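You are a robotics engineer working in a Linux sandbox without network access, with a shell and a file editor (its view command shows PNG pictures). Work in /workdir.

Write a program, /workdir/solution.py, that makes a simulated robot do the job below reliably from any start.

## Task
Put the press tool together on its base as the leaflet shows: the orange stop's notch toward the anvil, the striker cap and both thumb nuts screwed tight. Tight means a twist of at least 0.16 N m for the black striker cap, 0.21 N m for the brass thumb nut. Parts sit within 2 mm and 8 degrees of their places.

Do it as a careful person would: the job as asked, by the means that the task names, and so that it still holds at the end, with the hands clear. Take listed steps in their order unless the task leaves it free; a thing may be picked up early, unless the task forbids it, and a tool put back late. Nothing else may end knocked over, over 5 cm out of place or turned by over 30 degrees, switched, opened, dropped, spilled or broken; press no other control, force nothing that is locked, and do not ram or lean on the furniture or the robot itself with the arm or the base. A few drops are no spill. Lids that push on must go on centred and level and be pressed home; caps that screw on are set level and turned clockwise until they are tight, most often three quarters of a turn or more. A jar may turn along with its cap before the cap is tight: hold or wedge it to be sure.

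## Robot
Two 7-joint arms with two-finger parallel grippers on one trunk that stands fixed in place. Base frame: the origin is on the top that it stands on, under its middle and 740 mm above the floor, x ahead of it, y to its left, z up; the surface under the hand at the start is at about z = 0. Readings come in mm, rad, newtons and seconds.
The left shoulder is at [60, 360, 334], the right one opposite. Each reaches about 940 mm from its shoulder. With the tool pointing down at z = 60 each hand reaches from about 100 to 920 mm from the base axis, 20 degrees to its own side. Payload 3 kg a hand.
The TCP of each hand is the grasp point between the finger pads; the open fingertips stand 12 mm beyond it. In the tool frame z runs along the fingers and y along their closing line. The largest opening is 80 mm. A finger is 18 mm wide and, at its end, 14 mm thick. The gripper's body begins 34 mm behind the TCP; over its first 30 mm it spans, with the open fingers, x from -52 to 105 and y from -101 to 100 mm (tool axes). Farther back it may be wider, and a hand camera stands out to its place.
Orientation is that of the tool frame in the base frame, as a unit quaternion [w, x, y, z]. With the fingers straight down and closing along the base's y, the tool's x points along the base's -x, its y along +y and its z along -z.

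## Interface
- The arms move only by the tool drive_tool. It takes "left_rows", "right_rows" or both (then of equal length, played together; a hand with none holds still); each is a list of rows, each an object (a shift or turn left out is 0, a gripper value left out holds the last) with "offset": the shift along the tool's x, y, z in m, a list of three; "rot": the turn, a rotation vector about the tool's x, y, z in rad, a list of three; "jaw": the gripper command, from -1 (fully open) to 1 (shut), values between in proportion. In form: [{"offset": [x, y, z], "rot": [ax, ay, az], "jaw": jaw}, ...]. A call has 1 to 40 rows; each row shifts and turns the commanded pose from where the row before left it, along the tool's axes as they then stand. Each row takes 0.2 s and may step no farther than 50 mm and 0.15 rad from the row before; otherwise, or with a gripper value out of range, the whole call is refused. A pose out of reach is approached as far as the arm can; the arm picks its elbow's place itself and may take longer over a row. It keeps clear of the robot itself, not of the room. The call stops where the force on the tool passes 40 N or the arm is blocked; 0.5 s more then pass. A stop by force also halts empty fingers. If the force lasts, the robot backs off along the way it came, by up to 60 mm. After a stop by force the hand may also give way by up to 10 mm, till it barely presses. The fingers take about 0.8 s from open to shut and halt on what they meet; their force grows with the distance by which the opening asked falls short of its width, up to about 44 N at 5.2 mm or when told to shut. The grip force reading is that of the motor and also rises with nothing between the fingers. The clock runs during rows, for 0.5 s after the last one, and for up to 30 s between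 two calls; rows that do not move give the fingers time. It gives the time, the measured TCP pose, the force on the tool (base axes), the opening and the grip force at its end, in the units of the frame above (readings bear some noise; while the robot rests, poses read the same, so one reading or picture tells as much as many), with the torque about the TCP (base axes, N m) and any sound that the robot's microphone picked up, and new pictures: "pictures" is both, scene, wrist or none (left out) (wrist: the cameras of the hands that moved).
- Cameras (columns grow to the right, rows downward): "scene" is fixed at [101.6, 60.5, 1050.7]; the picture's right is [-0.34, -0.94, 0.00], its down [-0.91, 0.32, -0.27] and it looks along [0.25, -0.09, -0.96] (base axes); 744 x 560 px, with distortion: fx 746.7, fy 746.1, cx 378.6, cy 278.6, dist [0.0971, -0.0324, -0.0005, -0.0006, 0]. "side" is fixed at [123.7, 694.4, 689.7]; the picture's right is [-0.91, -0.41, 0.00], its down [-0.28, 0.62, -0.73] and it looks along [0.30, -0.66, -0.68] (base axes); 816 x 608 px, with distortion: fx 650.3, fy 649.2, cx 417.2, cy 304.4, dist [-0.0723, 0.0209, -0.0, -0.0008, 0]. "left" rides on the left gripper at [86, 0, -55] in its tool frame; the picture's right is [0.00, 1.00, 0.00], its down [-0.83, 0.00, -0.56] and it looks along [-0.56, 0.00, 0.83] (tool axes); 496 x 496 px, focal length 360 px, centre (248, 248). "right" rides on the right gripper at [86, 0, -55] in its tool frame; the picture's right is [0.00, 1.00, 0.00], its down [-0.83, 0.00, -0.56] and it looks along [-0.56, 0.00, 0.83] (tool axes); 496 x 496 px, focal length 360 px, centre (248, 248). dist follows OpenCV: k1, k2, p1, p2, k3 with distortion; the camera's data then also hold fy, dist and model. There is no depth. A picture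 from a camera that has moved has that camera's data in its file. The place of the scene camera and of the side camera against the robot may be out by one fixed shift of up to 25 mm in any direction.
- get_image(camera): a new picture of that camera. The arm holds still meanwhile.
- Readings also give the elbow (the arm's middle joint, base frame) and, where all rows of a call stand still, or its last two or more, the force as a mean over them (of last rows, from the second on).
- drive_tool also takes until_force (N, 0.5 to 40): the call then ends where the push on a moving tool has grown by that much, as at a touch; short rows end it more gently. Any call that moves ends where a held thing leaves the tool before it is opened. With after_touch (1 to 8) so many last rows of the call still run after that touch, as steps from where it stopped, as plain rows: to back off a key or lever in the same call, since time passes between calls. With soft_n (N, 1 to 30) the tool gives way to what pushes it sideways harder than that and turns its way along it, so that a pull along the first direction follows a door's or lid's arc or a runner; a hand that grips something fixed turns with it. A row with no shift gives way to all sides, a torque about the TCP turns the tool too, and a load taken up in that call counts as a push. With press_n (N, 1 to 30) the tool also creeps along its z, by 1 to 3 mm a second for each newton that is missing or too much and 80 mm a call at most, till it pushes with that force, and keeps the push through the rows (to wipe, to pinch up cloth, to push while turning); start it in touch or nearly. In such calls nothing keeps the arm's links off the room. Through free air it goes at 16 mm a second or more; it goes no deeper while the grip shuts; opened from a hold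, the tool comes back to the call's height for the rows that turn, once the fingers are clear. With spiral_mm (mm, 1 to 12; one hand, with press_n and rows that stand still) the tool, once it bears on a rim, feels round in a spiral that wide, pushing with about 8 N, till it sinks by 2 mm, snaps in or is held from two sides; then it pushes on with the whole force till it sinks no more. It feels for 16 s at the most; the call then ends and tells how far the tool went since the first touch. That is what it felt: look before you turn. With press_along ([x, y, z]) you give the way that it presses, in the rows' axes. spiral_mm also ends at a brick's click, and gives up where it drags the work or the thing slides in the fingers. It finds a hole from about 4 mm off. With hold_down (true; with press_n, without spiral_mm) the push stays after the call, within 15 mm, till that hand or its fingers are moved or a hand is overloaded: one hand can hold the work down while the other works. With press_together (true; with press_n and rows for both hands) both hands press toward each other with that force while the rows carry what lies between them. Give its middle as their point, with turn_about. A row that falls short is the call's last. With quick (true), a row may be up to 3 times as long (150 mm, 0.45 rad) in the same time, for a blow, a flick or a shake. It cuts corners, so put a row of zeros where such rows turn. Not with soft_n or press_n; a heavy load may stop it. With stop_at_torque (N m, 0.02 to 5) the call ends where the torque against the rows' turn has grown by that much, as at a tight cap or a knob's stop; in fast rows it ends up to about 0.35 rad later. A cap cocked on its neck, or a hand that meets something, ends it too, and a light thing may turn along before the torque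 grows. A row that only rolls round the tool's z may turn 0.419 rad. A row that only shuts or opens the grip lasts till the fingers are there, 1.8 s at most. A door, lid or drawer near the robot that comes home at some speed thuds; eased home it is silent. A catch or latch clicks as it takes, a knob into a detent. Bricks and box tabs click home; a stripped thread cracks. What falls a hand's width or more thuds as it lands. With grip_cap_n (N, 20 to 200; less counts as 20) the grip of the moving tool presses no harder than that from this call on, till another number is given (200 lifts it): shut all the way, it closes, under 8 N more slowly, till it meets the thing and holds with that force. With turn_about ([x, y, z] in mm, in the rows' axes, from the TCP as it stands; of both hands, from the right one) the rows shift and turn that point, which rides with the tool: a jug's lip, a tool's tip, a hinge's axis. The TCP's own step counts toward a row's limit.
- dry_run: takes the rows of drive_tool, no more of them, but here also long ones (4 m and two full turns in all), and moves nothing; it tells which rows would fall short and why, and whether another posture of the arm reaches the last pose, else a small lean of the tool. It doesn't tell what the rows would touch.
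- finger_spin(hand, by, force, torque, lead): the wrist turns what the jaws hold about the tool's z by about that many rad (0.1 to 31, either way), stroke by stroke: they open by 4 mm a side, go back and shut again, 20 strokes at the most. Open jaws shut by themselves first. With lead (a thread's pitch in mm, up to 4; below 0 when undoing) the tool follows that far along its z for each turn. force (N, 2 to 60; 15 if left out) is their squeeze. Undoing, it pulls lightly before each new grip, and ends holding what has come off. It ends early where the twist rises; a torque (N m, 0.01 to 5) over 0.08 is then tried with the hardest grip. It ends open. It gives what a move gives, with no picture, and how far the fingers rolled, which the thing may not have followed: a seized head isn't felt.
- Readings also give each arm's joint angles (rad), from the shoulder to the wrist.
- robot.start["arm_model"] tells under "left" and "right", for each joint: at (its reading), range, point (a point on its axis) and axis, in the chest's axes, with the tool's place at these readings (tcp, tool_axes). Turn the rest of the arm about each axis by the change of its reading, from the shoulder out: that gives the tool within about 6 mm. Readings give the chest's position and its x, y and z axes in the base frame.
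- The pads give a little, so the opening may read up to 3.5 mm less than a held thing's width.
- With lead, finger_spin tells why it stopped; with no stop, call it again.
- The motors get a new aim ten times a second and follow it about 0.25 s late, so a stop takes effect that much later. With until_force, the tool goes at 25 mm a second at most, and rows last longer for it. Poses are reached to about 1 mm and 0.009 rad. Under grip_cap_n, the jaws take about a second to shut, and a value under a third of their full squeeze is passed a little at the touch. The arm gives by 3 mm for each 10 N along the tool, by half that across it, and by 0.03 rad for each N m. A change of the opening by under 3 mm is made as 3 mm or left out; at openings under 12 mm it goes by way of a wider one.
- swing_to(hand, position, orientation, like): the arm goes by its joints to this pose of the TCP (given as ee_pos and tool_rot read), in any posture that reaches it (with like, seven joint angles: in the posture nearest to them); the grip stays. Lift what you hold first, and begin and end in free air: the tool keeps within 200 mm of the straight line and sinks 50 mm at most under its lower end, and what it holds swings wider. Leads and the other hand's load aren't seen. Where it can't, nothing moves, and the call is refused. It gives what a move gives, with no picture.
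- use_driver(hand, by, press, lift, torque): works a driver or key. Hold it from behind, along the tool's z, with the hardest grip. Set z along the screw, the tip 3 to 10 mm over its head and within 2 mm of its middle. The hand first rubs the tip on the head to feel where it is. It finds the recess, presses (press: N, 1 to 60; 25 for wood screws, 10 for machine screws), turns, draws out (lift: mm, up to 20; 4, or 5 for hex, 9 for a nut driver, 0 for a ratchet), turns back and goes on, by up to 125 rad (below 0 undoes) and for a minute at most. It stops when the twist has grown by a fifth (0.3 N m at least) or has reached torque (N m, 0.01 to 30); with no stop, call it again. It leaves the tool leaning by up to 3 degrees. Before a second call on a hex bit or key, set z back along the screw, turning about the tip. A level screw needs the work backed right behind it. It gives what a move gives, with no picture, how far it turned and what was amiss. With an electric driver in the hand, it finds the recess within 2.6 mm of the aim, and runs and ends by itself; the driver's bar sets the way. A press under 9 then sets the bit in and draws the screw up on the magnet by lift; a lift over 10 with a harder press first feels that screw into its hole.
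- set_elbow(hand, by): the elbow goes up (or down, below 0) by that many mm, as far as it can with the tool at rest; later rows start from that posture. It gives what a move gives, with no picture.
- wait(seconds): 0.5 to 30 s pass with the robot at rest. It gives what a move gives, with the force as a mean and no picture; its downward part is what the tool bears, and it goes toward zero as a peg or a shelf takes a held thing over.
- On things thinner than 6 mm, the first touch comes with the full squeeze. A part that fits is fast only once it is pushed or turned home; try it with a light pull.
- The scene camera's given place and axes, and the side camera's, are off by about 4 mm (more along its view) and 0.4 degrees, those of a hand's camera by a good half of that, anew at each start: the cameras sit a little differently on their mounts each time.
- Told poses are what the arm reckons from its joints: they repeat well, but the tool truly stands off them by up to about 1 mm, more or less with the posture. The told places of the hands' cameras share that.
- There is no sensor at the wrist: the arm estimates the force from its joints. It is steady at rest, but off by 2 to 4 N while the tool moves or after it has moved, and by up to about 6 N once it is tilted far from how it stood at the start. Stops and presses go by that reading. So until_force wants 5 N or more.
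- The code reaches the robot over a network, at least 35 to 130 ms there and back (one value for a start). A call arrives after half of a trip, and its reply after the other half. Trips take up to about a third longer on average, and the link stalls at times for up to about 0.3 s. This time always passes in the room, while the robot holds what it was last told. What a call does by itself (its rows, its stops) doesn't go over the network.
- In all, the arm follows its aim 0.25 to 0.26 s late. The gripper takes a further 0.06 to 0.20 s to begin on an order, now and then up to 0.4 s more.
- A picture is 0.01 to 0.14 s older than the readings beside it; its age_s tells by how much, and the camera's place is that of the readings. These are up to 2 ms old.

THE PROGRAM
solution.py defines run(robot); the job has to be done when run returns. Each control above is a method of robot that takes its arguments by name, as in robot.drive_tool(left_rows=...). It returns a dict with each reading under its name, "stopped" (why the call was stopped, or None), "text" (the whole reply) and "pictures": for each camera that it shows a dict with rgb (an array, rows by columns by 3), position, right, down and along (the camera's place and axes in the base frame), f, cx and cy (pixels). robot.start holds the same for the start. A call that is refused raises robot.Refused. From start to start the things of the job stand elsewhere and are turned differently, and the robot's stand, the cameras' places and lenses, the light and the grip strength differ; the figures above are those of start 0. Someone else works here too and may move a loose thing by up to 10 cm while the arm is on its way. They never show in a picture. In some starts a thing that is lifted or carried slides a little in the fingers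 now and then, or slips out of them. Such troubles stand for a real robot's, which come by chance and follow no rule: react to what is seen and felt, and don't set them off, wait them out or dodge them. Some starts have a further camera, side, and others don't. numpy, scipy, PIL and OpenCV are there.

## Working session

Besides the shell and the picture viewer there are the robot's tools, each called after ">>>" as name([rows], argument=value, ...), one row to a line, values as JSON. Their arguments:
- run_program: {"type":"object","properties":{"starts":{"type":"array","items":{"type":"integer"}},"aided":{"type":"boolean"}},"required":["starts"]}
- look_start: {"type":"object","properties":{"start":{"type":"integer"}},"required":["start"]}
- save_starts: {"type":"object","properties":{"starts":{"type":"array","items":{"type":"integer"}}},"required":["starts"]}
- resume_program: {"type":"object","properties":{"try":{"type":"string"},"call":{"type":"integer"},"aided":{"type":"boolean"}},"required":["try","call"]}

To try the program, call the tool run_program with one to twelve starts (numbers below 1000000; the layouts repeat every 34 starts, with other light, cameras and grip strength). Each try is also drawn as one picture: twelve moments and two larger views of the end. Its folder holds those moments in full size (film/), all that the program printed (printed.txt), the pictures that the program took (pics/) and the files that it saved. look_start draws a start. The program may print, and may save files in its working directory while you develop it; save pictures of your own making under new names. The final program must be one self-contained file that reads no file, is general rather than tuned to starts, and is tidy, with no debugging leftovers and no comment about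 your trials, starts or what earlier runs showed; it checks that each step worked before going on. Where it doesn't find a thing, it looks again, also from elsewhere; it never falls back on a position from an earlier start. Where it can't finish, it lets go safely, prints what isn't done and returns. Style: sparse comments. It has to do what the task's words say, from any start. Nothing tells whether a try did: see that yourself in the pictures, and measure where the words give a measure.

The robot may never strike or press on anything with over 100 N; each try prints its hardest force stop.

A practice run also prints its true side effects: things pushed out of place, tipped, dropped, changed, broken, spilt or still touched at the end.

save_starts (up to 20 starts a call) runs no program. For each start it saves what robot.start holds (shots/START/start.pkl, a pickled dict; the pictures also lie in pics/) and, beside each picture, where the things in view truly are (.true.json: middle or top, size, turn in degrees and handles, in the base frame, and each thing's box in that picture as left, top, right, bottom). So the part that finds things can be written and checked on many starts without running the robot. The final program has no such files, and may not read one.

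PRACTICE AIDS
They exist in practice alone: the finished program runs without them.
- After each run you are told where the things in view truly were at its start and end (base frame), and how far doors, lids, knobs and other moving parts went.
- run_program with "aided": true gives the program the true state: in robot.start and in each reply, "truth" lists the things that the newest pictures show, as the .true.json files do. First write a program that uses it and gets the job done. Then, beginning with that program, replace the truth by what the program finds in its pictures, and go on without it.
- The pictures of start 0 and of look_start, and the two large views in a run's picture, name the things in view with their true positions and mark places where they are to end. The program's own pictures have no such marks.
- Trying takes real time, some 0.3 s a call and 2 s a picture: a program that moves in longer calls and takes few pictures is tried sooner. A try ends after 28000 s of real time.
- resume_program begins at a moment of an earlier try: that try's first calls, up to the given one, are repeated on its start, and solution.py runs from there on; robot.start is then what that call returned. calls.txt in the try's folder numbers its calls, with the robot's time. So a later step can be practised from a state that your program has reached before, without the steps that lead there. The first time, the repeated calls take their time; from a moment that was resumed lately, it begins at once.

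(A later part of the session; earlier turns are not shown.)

```bash
cd /workdir; cat src/50_find.py src/60_carry.py
```

```text
# ---------------------------------------------------------------- finding things

def ramp(values, zero, one):
    return np.clip((values - zero) / (one - zero), 0, 1)


# Tints rate a colour from 0 to 1; r, b and light are log ratios, all 0 for the table's green.
def green(r, b, light):
    return ramp(np.hypot(r, b), 0.085, 0.045) * ramp(light, -1.1, -0.8)


def steel(r, b, light):
    return ramp(r + b, 0.08, 0.15) * ramp(np.hypot(r - 0.12, b - 0.11), 0.2, 0.12) * ramp(light, -0.75, -0.5)


def brass(r, b, light):
    return ramp(-b - 1.3 * r + 0.5 * np.maximum(light, 0), 0.0, 0.15) * ramp(-b, 0.08, 0.2) * ramp(r, 0.58, 0.46)


def orange(r, b, light):
    return ramp(r + 0.5 * np.maximum(light, 0), 0.45, 0.55) * ramp(b / np.maximum(r, 0.1), -0.45, -0.7)


def red(r, b, light):
    return ramp(r, 0.5, 0.8) * ramp(b / np.maximum(r, 0.1), -0.5, -0.3)


def blue(r, b, light):
    return ramp(b - r, 0.15, 0.35)


def black(r, b, light):
    dark = np.maximum(ramp(light, -0.7, -0.95), ramp(light, -0.2, -0.45) * ramp(b, 0.06, 0.1))
    return dark * ramp(np.hypot(r - 0.05, b - 0.1), 0.3, 0.2)


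def wood(r, b, light):
    return ramp(np.hypot(r - 0.35, b + 0.19), 0.22, 0.13)


def paper(r, b, light):
    return (1 - green(r, b, light)) * ramp(light, -0.8, -0.5)


class Look:
    """How a kind of thing shows from above: its tint, the part that bears it and the height of that."""

    def __init__(self, tint, level, face=None, foot=0.0):
        self.tint, self.level, self.face, self.foot = tint, level, face, foot

    def unlike_surroundings(self, *colour):
        return np.maximum(self.tint(*colour), 0.4 * (1 - green(*colour)))


LOOKS = {
    "leaflet": Look(paper, 0, Shape([Solid(210, 55, 0, -1, 0, y=55)])),
    "base": Look(steel, 24, Shape([Solid(85, 52, 6, 22, 24)])),
    "plate": Look(red, 13, foot=8), "stripper": Look(steel, 8, foot=14), "stop": Look(orange, 11),
    "rack": Look(wood, 7), "block": Look(wood, 19), "anvil": Look(brass, 15), "nut": Look(brass, 13),
    "cap": Look(black, 15), "collar": Look(black, 18), "spring": Look(blue, 22),
    "punch": Look(steel, 67, Shape([drum(9.9, 66, 67)])), "dowel": Look(steel, 34, Shape([drum(3.9, 33, 34)])),
}


class Patch:
    """A level rectangle of square cells on which pictures are laid; rows run along y."""

    def __init__(self, low, high, step):
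        self.low, self.step = np.array(low[:2], float), step
        self.size = tuple(int(n) + 1 for n in (np.array(high[:2]) - self.low) / step)
        self.x, self.y = (self.low[i] + step * np.arange(self.size[i]) for i in (0, 1))

    def lay(self, picture, image, z):
        scale = image.shape[1] / picture.size[0]
        lens = np.diag([picture.focal * scale] * 2 + [1.0])
        lens[:2, 2] = (picture.centre + 0.5) * scale - 0.5
        cells = np.c_[self.step * np.eye(3)[:, :2], np.r_[self.low, z] - picture.place.pos]
        return cv2.warpPerspective(image.astype(np.float32), lens @ picture.place.rot.T @ cells, self.size,
                                   flags=cv2.INTER_LINEAR | cv2.WARP_INVERSE_MAP)

    def fuse(self, pictures, tints, z):
        """Whether any picture shows each cell, and the means of tints over those that do."""
        sums = np.zeros((1 + len(tints),) + self.size[::-1], np.float32)
        for picture in pictures:
            rows, columns = np.nonzero(self.lay(picture, picture.open, z) > 0.9)
            away = (self.x[columns] - picture.place.pos[0]) ** 2 + (self.y[rows] - picture.place.pos[1]) ** 2
            share = (1e5 / (away + picture.place.pos[2] ** 2)) ** 2
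            colour = self.lay(picture, picture.colours, z)[rows, columns].T
            sums[:, rows, columns] += [share] + [share * tint(*colour) for tint in tints]
        seen = sums[0] > 0.01
        return seen, *(seen * sums[1:] / np.maximum(sums[0], 0.01))


def candidates(kind, pictures, low, high, count):
    """Poses within a rectangle where the kind's tint fills its outline and ends there, best first."""
    look = LOOKS[kind]
    face = look.face or SHAPES[kind]
    step = max(face.radius / (25 if kind == "rack" else 14), min(face.radius / 4, 3.0))
    margin = face.radius + 5 * step
    patch = Patch(np.subtract(low, margin), np.add(high, margin), step)
    _, like, unlike = patch.fuse(pictures, [look.tint, look.unlike_surroundings], look.foot + look.level)
    line = np.arange(-int(margin / step), int(margin / step) + 1) * step
    cells = np.dstack(np.meshgrid(line, line) + (np.full((len(line),) * 2, look.level - 0.5),))
    yaws = [0.0] if face.round else -np.pi / 2 + np.arange(-5, 6) * 0.07 if kind == "leaflet" else np.arange(0, np.pi, 0.105)
    size = [fft.next_fast_len(n, real=True) for n in like.shape]
    spectra = fft.rfft2(np.float32([like, -unlike]), size)
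    scores = []
    for yaw in yaws:
        away = face.distance(cells @ rot_z(yaw))[::-1, ::-1]
        kernels = np.float32([mask / mask.sum() for mask in (away < 0, (away > step) & (away < 3.5 * step))])
        score = fft.irfft2((spectra * fft.rfft2(kernels, size)).sum(0), size)
        scores.append(np.roll(score, -(len(line) // 2), (0, 1))[:like.shape[0], :like.shape[1]])
    best, which = np.max(scores, 0), np.argmax(scores, 0)
    best *= (patch.x > low[0]) & (patch.x < high[0]) & (patch.y[:, None] > low[1]) & (patch.y[:, None] < high[1])
    found, least = [], max(0.08, 0.25 * best.max())
    while len(found) < count and best.max() > least:
        row, column = np.unravel_index(best.argmax(), best.shape)
        found.append(flat_pose(patch.x[column], patch.y[row], look.foot, yaws[which[row, column]]))
        best[np.hypot(patch.x - patch.x[column], patch.y[:, None] - patch.y[row]) < max(0.8 * face.radius, 24)] = 0
    return found


def tint_shares(kind, pose, pictures):
    """How much of the kind's tint lies within its outline, how little of it looks like bare table
    round it, and how many whole views of it that rests on."""
    look, shape = LOOKS[kind], SHAPES[kind]
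    face = look.face if look.face and kind != "leaflet" else shape
    inverse, size = pose.inverse(), np.hypot(face.radius, face.height / 2) + 8
    within, around, views = [[]], [[]], 0.0
    for picture in pictures:
        eye = picture.place.pos
        points = pose(np.mean([s.centre for s in face.solids], 0)) + grid(size, size / 16, picture.place.rot.T[:2])
        shown = picture.shows(points + 0.3 * size * unit(eye - points))
        if shown.any():
            inner, close, near = (face.hides(inverse(2 * points - eye), inverse(eye), grow) for grow in (-0.4, 2, 8))
            colour = sample(picture.colours, picture.project(points))
            within.append(look.tint(*colour[inner & shown].T))
            around.append(look.unlike_surroundings(*colour[near & ~close & shown].T))
            views += (inner & shown).sum() / max(inner.sum(), 1)
    return *(values.sum() / max(len(values), 1) for values in map(np.concatenate, (within, around))), views


class Sighting(Thing):
    """A thing fitted to pictures from a guess of its pose, with a score from 0 to 1.

    The guess is first slid by up to `spread` along the given axes, level ones if there are none.
    """

    def __init__(self, kind, guess, pictures, spread=8.0, free=None, axes=np.eye(3)[:2], pivot=None):
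        shape = SHAPES[kind]
        views = sorted(((len(p.edges_of(shape, guess)[0]) / np.linalg.norm(p.place.pos - guess.pos) ** 2, p)
                        for p in pictures), key=lambda view: -view[0])
        pictures = [p for worth, p in views[:3] if worth >= 0.1 * views[0][0]]
        fine = max(pictures[0].mm_per_pixel(guess(shape.height * UP)), 0.2)
        guess = slide(shape, guess, pictures, grid(spread, max(1.5 * fine, spread / 12 * (len(axes) > 1)), axes))
        reaches = (5, 3, 2.5) if shape.round else (np.clip(spread / fine, 8, 16), 8, 5, 3, 2.5)
        self.fit = Fit(shape, guess, pictures, on_table(shape) if free is None else free, reaches, pivot)
        super().__init__(kind, self.fit.pose, 1.0 + 1.5 * fine)
        self.cover = self.fit.count / len(shape.edges(self.pose.inverse()(pictures[0].place.pos))[0])
        self.tinted, self.crowded, _ = tint_shares(kind, self.pose, pictures)
        self.score = self.fit.share * ramp(self.tinted - 0.7 * self.crowded, 0, 0.5) * ramp(self.cover, 0, 0.6)


def plate_sighting(kind, guess, pictures, spread):
    """The best fit of a plate that lies level on the rack or the table, or else aslant."""
    eye = min((p.place.pos for p in pictures), key=lambda pos: np.linalg.norm(pos - guess.pos))
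    ray = (eye - guess.pos) / (eye - guess.pos)[2]
    tries = [Sighting(kind, flat_pose(*(guess.pos + (z - guess.pos[2]) * ray), guess.yaw), pictures, spread)
             for z in (RACK_TOP, 0)]
    for roll in (0, 0.3, -0.3) if max(t.score for t in tries) < 0.8 else ():
        slant = Sighting(kind, guess @ Pose(rot=rot_x(roll)), pictures, spread, freedoms(15 * np.eye(3), 0.3 * np.eye(3)))
        lowest = slant.pose(SHAPES[kind].solids[0].outline(8.0)[0])[:, 2].min()
        slant.pose = slant.pose.moved(max(-lowest, 0) * ray)
        slant.score *= 0.88 if kind == "plate" else 0.75
        tries.append(slant)
    return max(tries, key=lambda t: t.score)


def best_sighting(kind, guess, pictures):
    """The best fit near a guess, over the ways in which the kind may lie there."""
    if kind == "leaflet":
        return Sighting(kind, guess @ Pose(rot=rot_x(LEAFLET_LEAN)), pictures, 35.0)
    if kind in ("plate", "stripper"):
        return plate_sighting(kind, guess, pictures, 10.0)
    turns = (0, np.pi) if kind in ("base", "stop", "block") else (0,)
    tries = [Sighting(kind, guess @ flat_pose(0, 0, 0, turn), pictures) for turn in turns]
    if kind == "stop" and max(t.score for t in tries) < 0.6:
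        tries += [Sighting(kind, guess @ flat_pose(0, 0, 0, turn + off), pictures, 20.0)
                  for turn in turns for off in (-0.25, 0, 0.25)]
    return max(tries, key=lambda t: t.score)


def dowels_in(block, pictures):
    tries = [Sighting("dowel", block.pose @ flat_pose(x, 0, 6), pictures, 3.0) for x in BLOCK_HOLES]
    return sorted((t for t in tries if t.tinted > 0.3), key=lambda t: -t.tinted)


STOCK = (("leaflet", "leaflet"), ("base",), ("plate",), ("stripper",), ("block",), ("rack",), ("stop",),
         ("anvil", "nut", "nut"), ("cap", "collar", "collar"), ("spring", "spring"), ("punch",), ("dowel", "dowel"))


def inventory(room, pictures, wanted):
    """Adds wanted things to the room, large ones first so that they explain what lies behind them."""
    floor = np.concatenate([p.floor[p.open][:, :2] for p in pictures] + [np.zeros((0, 2))])
    low = np.maximum(floor.min(0, initial=1e3), (-50, room.right_wall))
    high = np.minimum(floor.max(0, initial=-1e3), (room.back_wall, 720))
    pictures = [p.without(*room.things) for p in pictures if (low < high).all()]
    for group in STOCK if pictures else ():
        count = sum(wanted[kind] for kind in set(group))
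        seen = [best_sighting(kind, pose, pictures) for kind in set(group) - {"dowel"} if wanted[kind]
                for pose in candidates(kind, pictures, low, high, count + 1)]
        seen = sorted((s for s in seen if s.score > 0.35), key=lambda s: -s.score)
        if "dowel" in group and count:
            seen = [dowel for block in room.of("block") for dowel in dowels_in(block, pictures)]
        found = []
        for thing in seen:
            if wanted[thing.kind] and all(np.linalg.norm(thing.middle - t.middle) > 20 for t in found):
                wanted[thing.kind] -= 1
                found.append(thing)
        room.things += found
        pictures = [p.without(*found) for p in pictures]


def leaflet_stand(leaflet):
    steps = [Solid(210, 100 - y / 2, 0, 0, (y - 4) * np.tan(LEAFLET_LEAN), y=100 + y / 2) for y in (35, 70, 105, 135)]
    return fixture(steps, flat_pose(*leaflet.pose.pos, leaflet.pose.yaw), 6.0)


def clutter(room, pictures):
    """Boxes round whatever else covers the table."""
    patch = Patch((120, room.right_wall + 25), (room.back_wall - 40, 720), 4.0)
    seen, bare = patch.fuse([p.without(*room.things) for p in pictures], [green], 15.0)
    covered = cv2.morphologyEx(np.uint8(seen & (bare < 0.15)), cv2.MORPH_OPEN, np.ones((6, 6)))
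    boxes = map(cv2.minAreaRect, cv2.findContours(covered, cv2.RETR_EXTERNAL, cv2.CHAIN_APPROX_SIMPLE)[0])
    return [Thing("clutter", flat_pose(*(patch.low + patch.step * vec(*middle)), 0, np.radians(angle)), 4.0,
                  Shape([Solid(*(patch.step * vec(*size) / 2), 0, 0, 45)])) for middle, size, angle in boxes]


def table_reach(pictures, axis, known):
    """How far beyond what is known the green top reaches, toward the back (axis 0) or the right (axis 1)."""
    patch = Patch(*(((known - 30, -1100), (900, 700)) if axis == 0 else ((0, known - 500), (680, known + 30))), 5.0)
    seen, value = patch.fuse(pictures, [green], 0.0)
    share = value.sum(axis) / np.maximum(seen.sum(axis), 25)
    places, share = (patch.x, share) if axis == 0 else (patch.y[::-1], share[::-1])
    ends = np.flatnonzero(share < (0.12, 0.3)[axis])
    return places[max(ends[0] - 1, 0)] if len(ends) else places[-1]


def sweep(rig, shift=0.0):
    """Pictures of the whole top from the hand cameras."""
    left, right = rig.hands
    count = int((400 - rig.room.right_wall) / 290)
    pictures = []
    for k, y in enumerate(np.linspace(rig.room.right_wall + 190, 310, count + 1) + shift):
        for x, bearing in ((170, np.pi), (490, 0))[::1 - 2 * (k % 2)]:
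            pictures += rig.look_at(vec(x, y, 0), 440, bearing + shift / 200, [left if y > 60 else right])
    return pictures


def survey(rig):
    """Finds where the top ends, keeping high above whatever may stand on it; returns its pictures."""
    room, right = rig.room, rig.hands[1]
    room.right_wall = min(room.right_wall, right.pose.pos[1] - 110)
    for hand in rig.hands:
        hand.picture(rig.robot.start["pictures"][hand.name])
        hand.shift(max(370 - hand.pose.pos[2], 0) * UP, gap=OPEN)
    room.things = [fixture([Solid(200, 1500, 0, 0, 290)], flat_pose(640, 0), 0),
                   fixture([Solid(500, 1500, 0, 0, 130)], flat_pose(300, 0), 0)]
    pictures = []
    for _ in range(4):
        known = room.right_wall
        pictures += rig.look_at(vec(380, known + 30, 0), 440, -np.pi / 2, [right])
        room.right_wall = min(known, table_reach(pictures, 1, known))
        if room.right_wall > known - 170:
            break
    pictures += sweep(rig)
    room.back_wall = max(room.back_wall, table_reach(pictures, 0, room.back_wall))
    room.things = []
    return pictures


# ---------------------------------------------------------------- grips and seats

class Grip:
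    """A way to hold a part: the tool's pose in the part's frame, the fingertips reaching down to `floor`."""

    def __init__(self, width, floor, lean=0.0, yaw=0.0, along=0.0, cost=0.0, askew=0.0):
        height = floor + 12 * np.cos(lean) + 9 * abs(np.sin(lean))
        self.tool = Pose(rot=rot_x(askew)) @ Pose((along, 0, height), rot_z(yaw) @ TOOL_DOWN @ rot_y(lean))
        self.width, self.askew = width, askew
        self.cost = cost + (1.0 + 1.5 * abs(lean) if lean else 0) + 6 * abs(askew)


LEANS = (0.0, 0.35, -0.3, 0.6, 0.85)
GRIPS = {
    "anvil": [Grip(30, 12, lean) for lean in LEANS],
    "dowel": [Grip(8, 18, lean) for lean in LEANS],
    "stop": [Grip(72, 2, lean, yaw) for lean in LEANS for yaw in (np.pi / 2, -np.pi / 2)]
    + [Grip(22, 2, lean, yaw, along, 1.0) for lean in LEANS[:3] for yaw in (0, np.pi) for along in (24, -24)],
    "collar": [Grip(26, 14, lean) for lean in LEANS],
    "stripper": [Grip(36, 1, lean, 0, along, abs(along) / 20) for lean in LEANS[:3] for along in (-2, 25, -25)],
    "spring": [Grip(26, 20, lean) for lean in LEANS],
    "plate": [Grip(46, 2, lean, 0, along, abs(along) / 15) for lean in LEANS[:4] for along in (0, 25, -25)],
    "punch": [Grip(20, 57, lean) for lean in LEANS],
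    "cap": [Grip(38, 5, lean) for lean in LEANS],
    "nut": [Grip(32, 6, lean) for lean in LEANS],
}
# A plate that lies aslant leaves no room under its low side for a finger square to it.
ASKEW_GRIPS = [Grip(48, 1, lean, 0, along, abs(along) / 15, askew) for lean in LEANS[:3]
               for along in (0, 20, -20, 35, -35) for askew in (0.15, -0.15, 0.3, -0.3)]


def equivalents(kind, pose):
    """The poses in which a part looks the same as in this one."""
    count = 24 if SHAPES[kind].round else 1 if kind == "stop" else 2
    return [pose @ flat_pose(0, 0, 0, 2 * np.pi * k / count) for k in range(count)]


class Load(Thing):
    """A part in the fingers; its pose is in the tool's frame."""

    def __init__(self, kind, pose, grip):
        super().__init__(kind, pose)
        self.width, self.askew = grip.width, grip.askew


class Seat:
    """Where a part belongs, in the base's frame.

    Its foot first meets the work at height `entry`; the fingers may let go `drops` above the seat.
    """

    def __init__(self, kind, x, y, z, entry, drops=(0,), torque=None):
        self.kind, self.pose, self.depth = kind, flat_pose(x, y, z), entry - z
        self.drops, self.torque = drops, torque
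        self.part, self.tight = None, False


def leaflet_seats():
    sides = (-1, 1)
    return [
        Seat("anvil", 0, 0, 14, BASE_TOP),
        *(Seat("dowel", s * DOWEL_X, DOWEL_Y, 14, BASE_TOP) for s in sides),
        Seat("stop", 0, DOWEL_Y - 2, BASE_TOP, 48),
        *(Seat("collar", s * POST_X, 0, BASE_TOP, POST_TOP, (41, 47)) for s in sides),
        Seat("stripper", 0, 0, 50, POST_TOP, (0, 10, 22, 34)),
        *(Seat("spring", s * POST_X, 0, 58, POST_TOP, (2, 8, 16)) for s in sides),
        Seat("plate", 0, 0, 90, POST_TOP),
        Seat("punch", 0, 0, 51.5, 110, (0, 4)),
        Seat("cap", 0, 0, 105, 119, (4,), 0.16),
        *(Seat("nut", s * POST_X, 0, 104, POST_TOP, (8.8,), 0.21) for s in sides),
    ]


HOVER = 18.0


def ways_in(tool):
    """Extra costs and poses by which to come down to a tool pose."""
    yield 0.0, [tool.moved(25 * UP - 35 * tool.rot[:, 2]), tool.moved(25 * UP), tool]
    yield 1.0, [tool.moved(28 * UP), tool]


def plan_pick(rig, hand, part, grip, limit=np.inf):
    options = [Leg(extra + cost, poses, min(grip.width + spare, OPEN), pose)
               for spare, extra in ((22, 0.0), (9, 1.0)) for pose in equivalents(part.kind, part.pose)
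               for cost, poses in ways_in(pose @ grip.tool)]
    return best_leg(rig.planner(hand, skip=[part]), hand, options, limit)


def plan_place(rig, hand, load, base, seat, skip=()):
    """The leg that brings a load down to its seat; a plate first stops aside, where it doesn't hide the base."""
    planner, gap, options = rig.planner(hand, skip), min(load.width + 8, OPEN), []
    for drop, pose in itertools.product(seat.drops, equivalents(seat.kind, base.pose @ seat.pose)):
        tool, cost = pose @ load.pose.inverse(), 0.1 * (drop - seat.drops[0])
        poses = [tool.moved((seat.depth + HOVER) * UP), tool.moved(drop * UP)]
        sides = (1, -1) if seat.kind in ("stripper", "plate") else ()
        for aside in (poses[0].moved(105 * s * pose.rot[:, 1]) for s in sides):
            if planner.hand_gap(aside.pos[None], aside.rot[None], hand_balls(gap, load)) > 8:
                options.append(Leg(cost, [aside] + poses, gap, pose))
        options.append(Leg(cost + 2.0 * bool(sides), poses, gap, pose))
    return best_leg(planner, hand, options)


def plan_rest(rig, hand, load, spot, skip=()):
    """The leg that sets a load down upright on a spot of the table."""
    held = Pose(load.pose.pos, load.pose.rot @ rot_x(load.askew / 2))
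    options = [Leg(cost, poses, min(load.width + 14, OPEN), pose)
               for pose in (flat_pose(*spot, 0, k * np.pi / 6) for k in range(12))
               for cost, poses in ways_in(pose.moved(25 * abs(load.askew) * UP) @ held.inverse())]
    return best_leg(rig.planner(hand, skip), hand, options)


def free_spots(room, radius, near, skip=()):
    """Spots of bare table with room for a part and the fingers, roomy ones near a place first."""
    spots = np.array([(x, y, 5.0) for x in range(200, 500, 25) for y in np.arange(room.right_wall + 130, 480, 25)])
    things = [t for t in room.things if t not in skip] + [arm_mount((60, y), 80.0) for y in (360, -360)]
    space = np.min([t.distance(spots) for t in things], axis=0) - radius
    merit = np.where(space > 22, np.minimum(space, 90) - 0.15 * np.linalg.norm(spots - near, axis=1), -np.inf)
    while merit.max() > -np.inf:
        spot = spots[merit.argmax()]
        merit[np.linalg.norm(spots - spot, axis=1) < 70] = -np.inf
        yield spot[:2]


def plan_turn(rig, part):
    """The leg that brings a hand down round a screwed part and rolls it by one stroke."""
    grip = GRIPS[part.kind][0]
    for sweep in (2.4, 1.2, 0.6):
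        tools = [pose @ grip.tool for pose in equivalents(part.kind, part.pose)]
        options = [Leg(0.0, [tool.moved(45 * UP), tool, tool @ flat_pose(0, 0, 0, sweep)], grip.width + 8) for tool in tools]
        legs = [best_leg(rig.planner(hand, [part]), hand, options) for hand in rig.hands]
        if any(legs):
            return min(filter(None, legs), key=lambda leg: leg.cost), sweep
    raise Trouble(f"no hand can turn the {part.kind}")
```

```bash
cd /workdir; cat src/70_job.py
```

```text
# ---------------------------------------------------------------- the job

THREAD_LEAD = 1.5 / (2 * np.pi)


class Job:
    """Brings the parts to their seats one by one, looking before and after each move."""

    def __init__(self, rig):
        self.rig, self.room = rig, rig.room
        self.seats = leaflet_seats()
        self.setbacks = collections.Counter()
        self.trail = []

    # ---- knowing where things are

    @property
    def base(self):
        return self.room.of("base")[0]

    def seated(self):
        return [seat.part for seat in self.seats if seat.part]

    def loose(self, *kinds):
        return [t for t in self.room.things if t.kind in kinds and t not in self.seated()]

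    def unaccounted(self):
        wanted = collections.Counter(kind for group in STOCK[1:] for kind in group)
        wanted.subtract(t.kind for t in self.room.things + [hand.load for hand in self.rig.hands] if t)
        return +wanted

    def view(self, picture, thing):
        """A picture in which all else near the thing only hides it."""
        near = [t for t in self.room.things if t is not thing and t.kind != "clutter" and t.distance(thing.middle) < 220]
        return picture.without(*near)

    def gone(self, pictures):
        """The loose things that the pictures fail to show where they were."""
        things = self.loose("block", *GRIPS)
        shares = [tint_shares(t.kind, t.pose, [self.view(p, t) for p in pictures if p.inside(p.project(t.middle))]) for t in things]
        return [t for t, (tinted, _, views) in zip(things, shares) if views > 0.6 and tinted < 0.2]

    def forget(self, *things):
        self.room.things = [t for t in self.room.things if t not in things]

    def look_over(self, pictures):
        self.forget(*self.gone(pictures))
        inventory(self.room, pictures, self.unaccounted())

    def take_stock(self):
        pictures = survey(self.rig)
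        inventory(self.room, pictures, self.unaccounted() + collections.Counter(leaflet=2))
        for leaflet in self.room.of("leaflet"):
            leaflet.doubt = 12.0
            self.room.things.append(leaflet_stand(leaflet))
        self.room.things += clutter(self.room, pictures)
        for shift in (110, -110):
            if set(self.unaccounted()) - {"rack"}:
                self.search(sweep(self.rig, shift))
        if not self.room.of("base"):
            raise Trouble("the base was not found")

    def search(self, pictures):
        """Looks for what is missing, also where only clutter was made out."""
        boxes = self.room.of("clutter")
        self.forget(*boxes)
        self.look_over(pictures)
        self.room.things += [box for box in boxes if all(box.distance(t.middle) > 0 for t in self.loose(*GRIPS))]

    def find_near(self, spot):
        """Looks for what is missing round the spot where it was last."""
        for distance, bearing in ((330, None), (400, 2.1), (400, -2.1)):
            self.search(self.rig.look_at(spot * (1, 1, 0), distance, bearing))
            if not set(self.unaccounted()) - {"rack"}:
                break

    def find_base(self, picture):
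        """Refits the base, and with it all that is seated; False if it isn't where it was."""
        seen = Sighting("base", self.base.pose, [self.view(picture, self.base)], 5.0, on_table(self.base.shape, 3.0))
        if seen.fit.share > 0.45:
            self.move_base(seen.pose)
        return seen.fit.share > 0.45

    def move_base(self, pose):
        for part in self.seated():
            part.pose = pose @ self.base.pose.inverse() @ part.pose
        self.base.pose, self.base.doubt = pose, 1.0

    def relocate_base(self):
        mine = [self.base] + self.seated()
        for bearing in (None, 2.1, -2.1):
            pictures = [p.without(*(t for t in self.room.things if t not in mine))
                        for p in self.rig.look_at(self.base.pose.pos, 420, bearing)]
            tries = []
            for guess in candidates("base", pictures, self.base.pose.pos[:2] - 130, self.base.pose.pos[:2] + 130, 3):
                for pose in (guess, guess @ flat_pose(0, 0, 0, np.pi)):
                    stack = [Thing(seat.kind, pose @ seat.pose) for seat in self.seats if seat.part]
                    tries += [Sighting("base", pose, [p.without(*stack)], 12.0) for p in pictures]
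            best = max(tries, key=lambda t: t.score, default=None)
            if best and best.score > 0.4:
                return self.move_base(best.pose)
        raise Trouble("the base was not found again")

    def find_part(self, picture, part, closely=False):
        """Refits a loose part; False if it isn't there."""
        pictures = [self.view(picture, part)]
        if closely:
            free = freedoms(2 * np.eye(3), 0.03 * np.eye(3)) if part.pose.tilt > 0.02 else None
            seen = Sighting(part.kind, part.pose, pictures, 2.5, free)
        elif part.kind in ("plate", "stripper"):
            seen = plate_sighting(part.kind, part.pose, pictures, 8.0)
        else:
            seen = Sighting(part.kind, part.pose, pictures, 4.0 if part.kind == "dowel" else 7.0)
        if seen.score > 0.25:
            part.pose, part.doubt = seen.pose, 1.0
        return seen.score > 0.25

    def find_load(self, hand, picture):
        """Refits the part in the fingers, which can only have slid or pivoted between the pads."""
        load, (across, closing, _) = hand.load, picture.tool.rot.T
        free = freedoms([0.7 * across, 4 * np.cross(across, closing)], [0.05 * closing])
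        seen = Sighting(load.kind, picture.tool @ load.pose, [picture], 0.0, free, pivot=load.pose.inverse().pos)
        if seen.fit.share > 0.45:
            load.pose = picture.tool.inverse() @ seen.pose

    def height_over_seat(self, pictures, seat, expected):
        """How far over its seat the part is seen, trying the expected height first; None if it isn't seen."""
        pictures = [self.view(p, seat.part) for p in pictures]
        home = self.base.pose @ seat.pose
        free = freedoms(np.diag([0.7, 0.7, 2.0]), [] if seat.part.shape.round else 0.02 * np.eye(3))
        tries = [Sighting(seat.kind, home.moved(middle * UP), pictures, spread, free, [UP])
                 for middle, spread in ((expected, 2.0), (seat.depth / 2, seat.depth / 2 + 3))]
        best = tries[1] if tries[1].fit.share > tries[0].fit.share + 0.1 else tries[0]
        return (best.pose.pos - home.pos)[2] if best.fit.share > 0.35 and best.tinted > 0.3 else None

    # ---- picking and setting down

    def holder(self):
        return next((hand for hand in self.rig.hands if hand.load), None)

    def check_hold(self, hand):
        if abs(hand.gap + 1.5 - hand.load.width) > 4.5:
            kind, hand.load = hand.load.kind, None
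            raise Trouble(f"the {kind} is not in the fingers")

    def best_pick(self, part, grips, onward, first=False):
        """The cheapest leg and grip for a part after which `onward(hand, load)` finds a leg too."""
        best, limit = None, np.inf
        options = [(grip.cost + 2.5 * self.setbacks[hand, grip], hand, grip) for grip in grips for hand in self.rig.hands]
        for cost, hand, grip in sorted(options, key=lambda o: o[0] + np.linalg.norm(o[1].arm.shoulder - part.pose.pos) / 1e4):
            pick = cost + 2.5 < limit and plan_pick(self.rig, hand, part, grip, limit - cost - 1)
            later = pick and onward(hand, Load(part.kind, grip.tool.inverse(), grip))
            if later and cost + pick.cost + later.cost < limit:
                best, limit = (pick, grip, later), 0 if first else cost + pick.cost + later.cost
        return best

    def direct_pick(self, part, seat):
        return self.best_pick(part, GRIPS[part.kind], lambda hand, load: plan_place(self.rig, hand, load, self.base, seat, [part]))

    def rest_leg(self, hand, load, skip=()):
        """A leg to a free spot from which the part can go on to its seat."""
        seat = next(seat for seat in self.seats if seat.kind == load.kind and not seat.part)
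        spare = None
        for spot in itertools.islice(free_spots(self.room, load.shape.radius, self.base.pose.pos, skip), 8):
            leg = plan_rest(self.rig, hand, load, spot, skip)
            if leg:
                spare, things = spare or leg, self.room.things
                self.forget(*skip)
                onward = self.direct_pick(Thing(load.kind, leg.part), seat)
                self.room.things = things
                if onward:
                    return leg
        return spare

    def pick(self, part, leg, grip, later):
        """Takes a part up, unless a look shows that the plan no longer fits."""
        hand, planned = leg.hand, part.pose
        self.setbacks[hand, grip] += 1
        hand.set_jaws(leg.gap)
        self.rig.go(hand, leg.q, [later.q])
        picture = hand.picture()
        there = self.find_part(picture, part)
        shifted = [] if self.setbacks[part.kind, "shifted"] > 1 else self.gone([picture])
        if there and not shifted and np.all(np.less(planned.apart(part.pose), (7, 0.1))):
            poses = [part.pose @ planned.inverse() @ pose for pose in leg.poses]
            hand.must_move(*poses[:-1])
            stopped = hand.move(poses[-1], until_force=12)
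            there = self.find_part(hand.picture(), part, closely=True)
            if there and not stopped:
                self.grasp(hand, part, grip, part.pose @ planned.inverse() @ leg.part)
            hand.move(*poses[-2::-1])
            if stopped:
                raise Trouble(f"the fingers did not get round the {part.kind}: {stopped}")
        self.setbacks[hand, grip] -= 1
        if hand.load:
            self.check_hold(hand)
        elif shifted or not there:
            self.setbacks[part.kind, "shifted"] += 1
            self.forget(part, *shifted)
            self.find_near(part.pose.pos)

    def grasp(self, hand, part, grip, pose):
        hand.settle(pose @ grip.tool)
        held = grip.tool.inverse()
        off = hand.pose.inverse()(pose.pos) - held.pos
        hand.set_jaws(0)
        hand.load = Load(part.kind, held.moved(off * (1, 0, 1)), grip)
        self.forget(part)
        self.trail = [pose.pos]

    def release(self, hand, gap):
        part = Thing(hand.load.kind, hand.pose @ hand.load.pose, 1.0)
        hand.set_jaws(gap)
        hand.load = None
        self.room.things.append(part)
        return part

    def put_down(self, hand):
        leg = self.rest_leg(hand, hand.load)
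        if not leg:
            raise Trouble(f"there is no place to put the {hand.load.kind} down")
        self.rig.go(hand, leg.q)
        self.trail.append(leg.part.pos)
        hand.must_move(*leg.poses[:-1])
        self.check_hold(hand)
        hand.move(leg.poses[-1], leg.poses[-1].moved(-(2 + 25 * abs(hand.load.askew)) * UP), until_force=7)
        self.release(hand, leg.gap).pose = leg.part
        hand.move(*leg.poses[-2::-1])

    def set_aside(self, part):
        """Moves a part to a free spot; False if no hand can take it."""
        grips = GRIPS[part.kind] + (ASKEW_GRIPS if part.kind == "plate" and part.pose.tilt > 0.1 else [])
        plan = self.best_pick(part, grips, lambda hand, load: self.rest_leg(hand, load, [part]), first=True)
        if plan:
            self.pick(part, *plan)
            if self.holder():
                self.put_down(self.holder())
        return bool(plan)

    def fetch(self, seat):
        """Takes up a part for the seat, or does what brings that nearer."""
        parts = sorted(self.loose(seat.kind), key=lambda t: np.linalg.norm(t.pose.pos - self.base.pose(seat.pose.pos)))
        if not parts:
            return self.find_lost(seat.kind)
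        for part in parts:
            ring = part.pose(0.7 * part.shape.solids[0].outline(6.0)[0] + part.shape.height * UP)
            above = np.concatenate([ring + height * UP for height in (4, 12, 20)])
            cover = [t for t in self.loose("plate", "stripper") if t is not part and t.distance(above).min() < -t.doubt]
            if cover and self.set_aside(cover[0]):
                return
            plan = self.direct_pick(part, seat)
            if plan:
                return self.pick(part, *plan)
        neighbours = [t for t in self.loose(*GRIPS) if t not in parts and t.distance(parts[0].middle) < 110]
        if not any(map(self.set_aside, parts + sorted(neighbours, key=lambda t: t.distance(parts[0].middle)))):
            self.forget(*parts)
            self.find_near(parts[0].pose.pos)
            raise Trouble(f"no hand can take the {seat.kind}")

    def find_lost(self, kind):
        for spot in self.trail:
            if not self.loose(kind):
                self.search(self.rig.look_at(spot * (1, 1, 0), 400))
        for shift in (0, 110):
            if not self.loose(kind):
                self.search(sweep(self.rig, shift))
        if not self.loose(kind):
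            raise Hopeless(f"the {kind} was not found")

    # ---- assembling

    def deliver(self, hand, seat):
        """Brings the held part over its seat and lets it in."""
        load, planned = hand.load, self.base.pose
        leg = self.setbacks[load] < 2 and load.kind == seat.kind and not load.askew and plan_place(self.rig, hand, load, self.base, seat)
        if not leg:
            return self.put_down(hand)
        self.setbacks[load] += 1
        self.trail.append(leg.part.pos)
        drop = (leg.poses[-1] @ load.pose).pos[2] - leg.part.pos[2]
        self.rig.go(hand, leg.q)
        self.check_hold(hand)
        picture = hand.picture()
        self.find_load(hand, picture)
        if not self.find_base(picture.without(Thing(load.kind, picture.tool @ load.pose))):
            return self.relocate_base()
        tool = self.base.pose @ planned.inverse() @ leg.part @ load.pose.inverse()
        hover, mouth = (tool.moved((seat.depth + height) * UP) for height in (HOVER, 4))
        hand.must_move(hover, mouth)
        hand.settle(mouth, load.pose.pos)
        self.check_hold(hand)
        if not self.insert(hand, tool.moved(drop * UP), to_touch=seat.torque or drop < 0.5):
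            hand.move(Pose(hand.aim.pos * (1, 1, 0) + hover.pos[2] * UP, hand.aim.rot))
            raise Trouble(f"the {seat.kind} did not go in")
        self.check_hold(hand)
        seat.part = self.release(hand, leg.gap)
        rest = drop if seat.torque else 0.0
        seat.part.pose = (self.base.pose @ seat.pose).moved(rest * UP)
        hand.move(hand.aim.moved(8 * UP), hover)
        self.confirm(hand, seat, rest)

    def insert(self, hand, goal, to_touch):
        """Lowers the load to a tool pose, feeling round for the hole if it catches on the way."""
        for attempt in range(4):
            left = hand.pose.pos[2] - goal.pos[2]
            hand.shift(-(left + 2.0 * to_touch) * UP, until_force=10)
            if hand.pose.pos[2] - goal.pos[2] < 2.5:
                return True
            before = hand.pose.pos[2]
            hand.drive([{}] * 3, press_n=12, spiral_mm=3, press_along=(-hand.pose.rot[2]).tolist())
            if hand.pose.pos[2] - goal.pos[2] < 2.5:
                return True
            if before - hand.pose.pos[2] < 1.5:
                break
        return False

    def confirm(self, hand, seat, rest):
        picture = hand.picture()
        self.find_base(picture)
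        height = self.height_over_seat([picture], seat, rest)

    def tighten(self, seat):
        """Turns a cap or nut clockwise, stroke by stroke, until it bears more than the twist asked for."""
        leg, sweep = plan_turn(self.rig, seat.part)
        hand, planned, width = leg.hand, self.base.pose, GRIPS[seat.kind][0].width
        hand.set_jaws(leg.gap)
        self.rig.go(hand, leg.q)
        if not self.find_base(hand.picture()):
            return self.relocate_base()
        hover, tool, _ = (self.base.pose @ planned.inverse() @ pose for pose in leg.poses)
        hand.must_move(hover, tool.moved(18 * UP))
        hand.must_move(tool, until_force=12)
        hand.settle(tool)
        rise, tight = (seat.part.pose.pos - self.base.pose(seat.pose.pos))[2], False
        for _ in range(int(60 / sweep)):
            hand.set_jaws(0)
            if abs(hand.gap + 1.5 - width) > 4.5:
                break
            start, feed = hand.aim, min(rise, THREAD_LEAD * sweep)
            met = hand.roll(sweep, feed, stop_at_torque=0.25)
            rise -= feed
            tight = met and self.bears(hand, start, seat.torque + 0.15, leg.gap)
            hand.set_jaws(leg.gap)
            if tight:
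                break
            hand.roll_to(start.moved(-feed * UP))
        hand.shift(45 * UP)
        seat.part.pose = (self.base.pose @ seat.pose).moved(rise * UP)
        picture = hand.picture()
        self.find_base(picture)
        height = self.height_over_seat([picture], seat, 0.0)
        seat.tight = tight
        if not tight:
            raise Trouble(f"the {seat.kind} did not come tight")

    def bears(self, hand, start, torque, gap):
        """Whether the part, gripped anew and turned on by small steps, comes to bear this twist."""
        hand.set_jaws(gap)
        hand.roll_to(Pose(hand.aim.pos, start.rot))
        hand.roll(0.06, 0)
        idle = hand.read("torque")[2]
        hand.set_jaws(0)
        for _ in range(14):
            hand.roll(0.04, 0)
            if hand.read("torque")[2] - idle > torque:
                return True
        return False

    def fill(self, seat):
        for _ in range(16):
            try:
                if seat.part and (seat.tight or not seat.torque):
                    return
                if seat.part:
                    self.tighten(seat)
                elif self.holder():
                    self.deliver(self.holder(), seat)
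                else:
                    self.fetch(seat)
            except Trouble as trouble:
                print(f"{trouble}; trying again")
                for hand in self.rig.hands:
                    if hand.pose.pos[2] < 150:
                        hand.shift(45 * UP, until_force=20)
        raise Hopeless(f"the {seat.kind} could not be put in its place")

    def finish(self):
        """Leaves both hands empty and clear of the work."""
        for hand in self.rig.hands:
            if hand.load:
                try:
                    self.put_down(hand)
                except Trouble as trouble:
                    print(trouble)
            if hand.pose.pos[2] < 400:
                any(self.rig.swing(hand, q) for q in PARKED)


def run(robot):
    job = Job(Rig(robot))
    try:
        job.take_stock()
        for seat in job.seats:
            job.fill(seat)
    except (Trouble, Hopeless) as reason:
        print(f"Giving up: {reason}")
    job.finish()
    undone = [seat.kind for seat in job.seats if not seat.part or seat.torque and not seat.tight]
    print("Not done: " + ", ".join(undone) if undone else "The press tool is together.")
```

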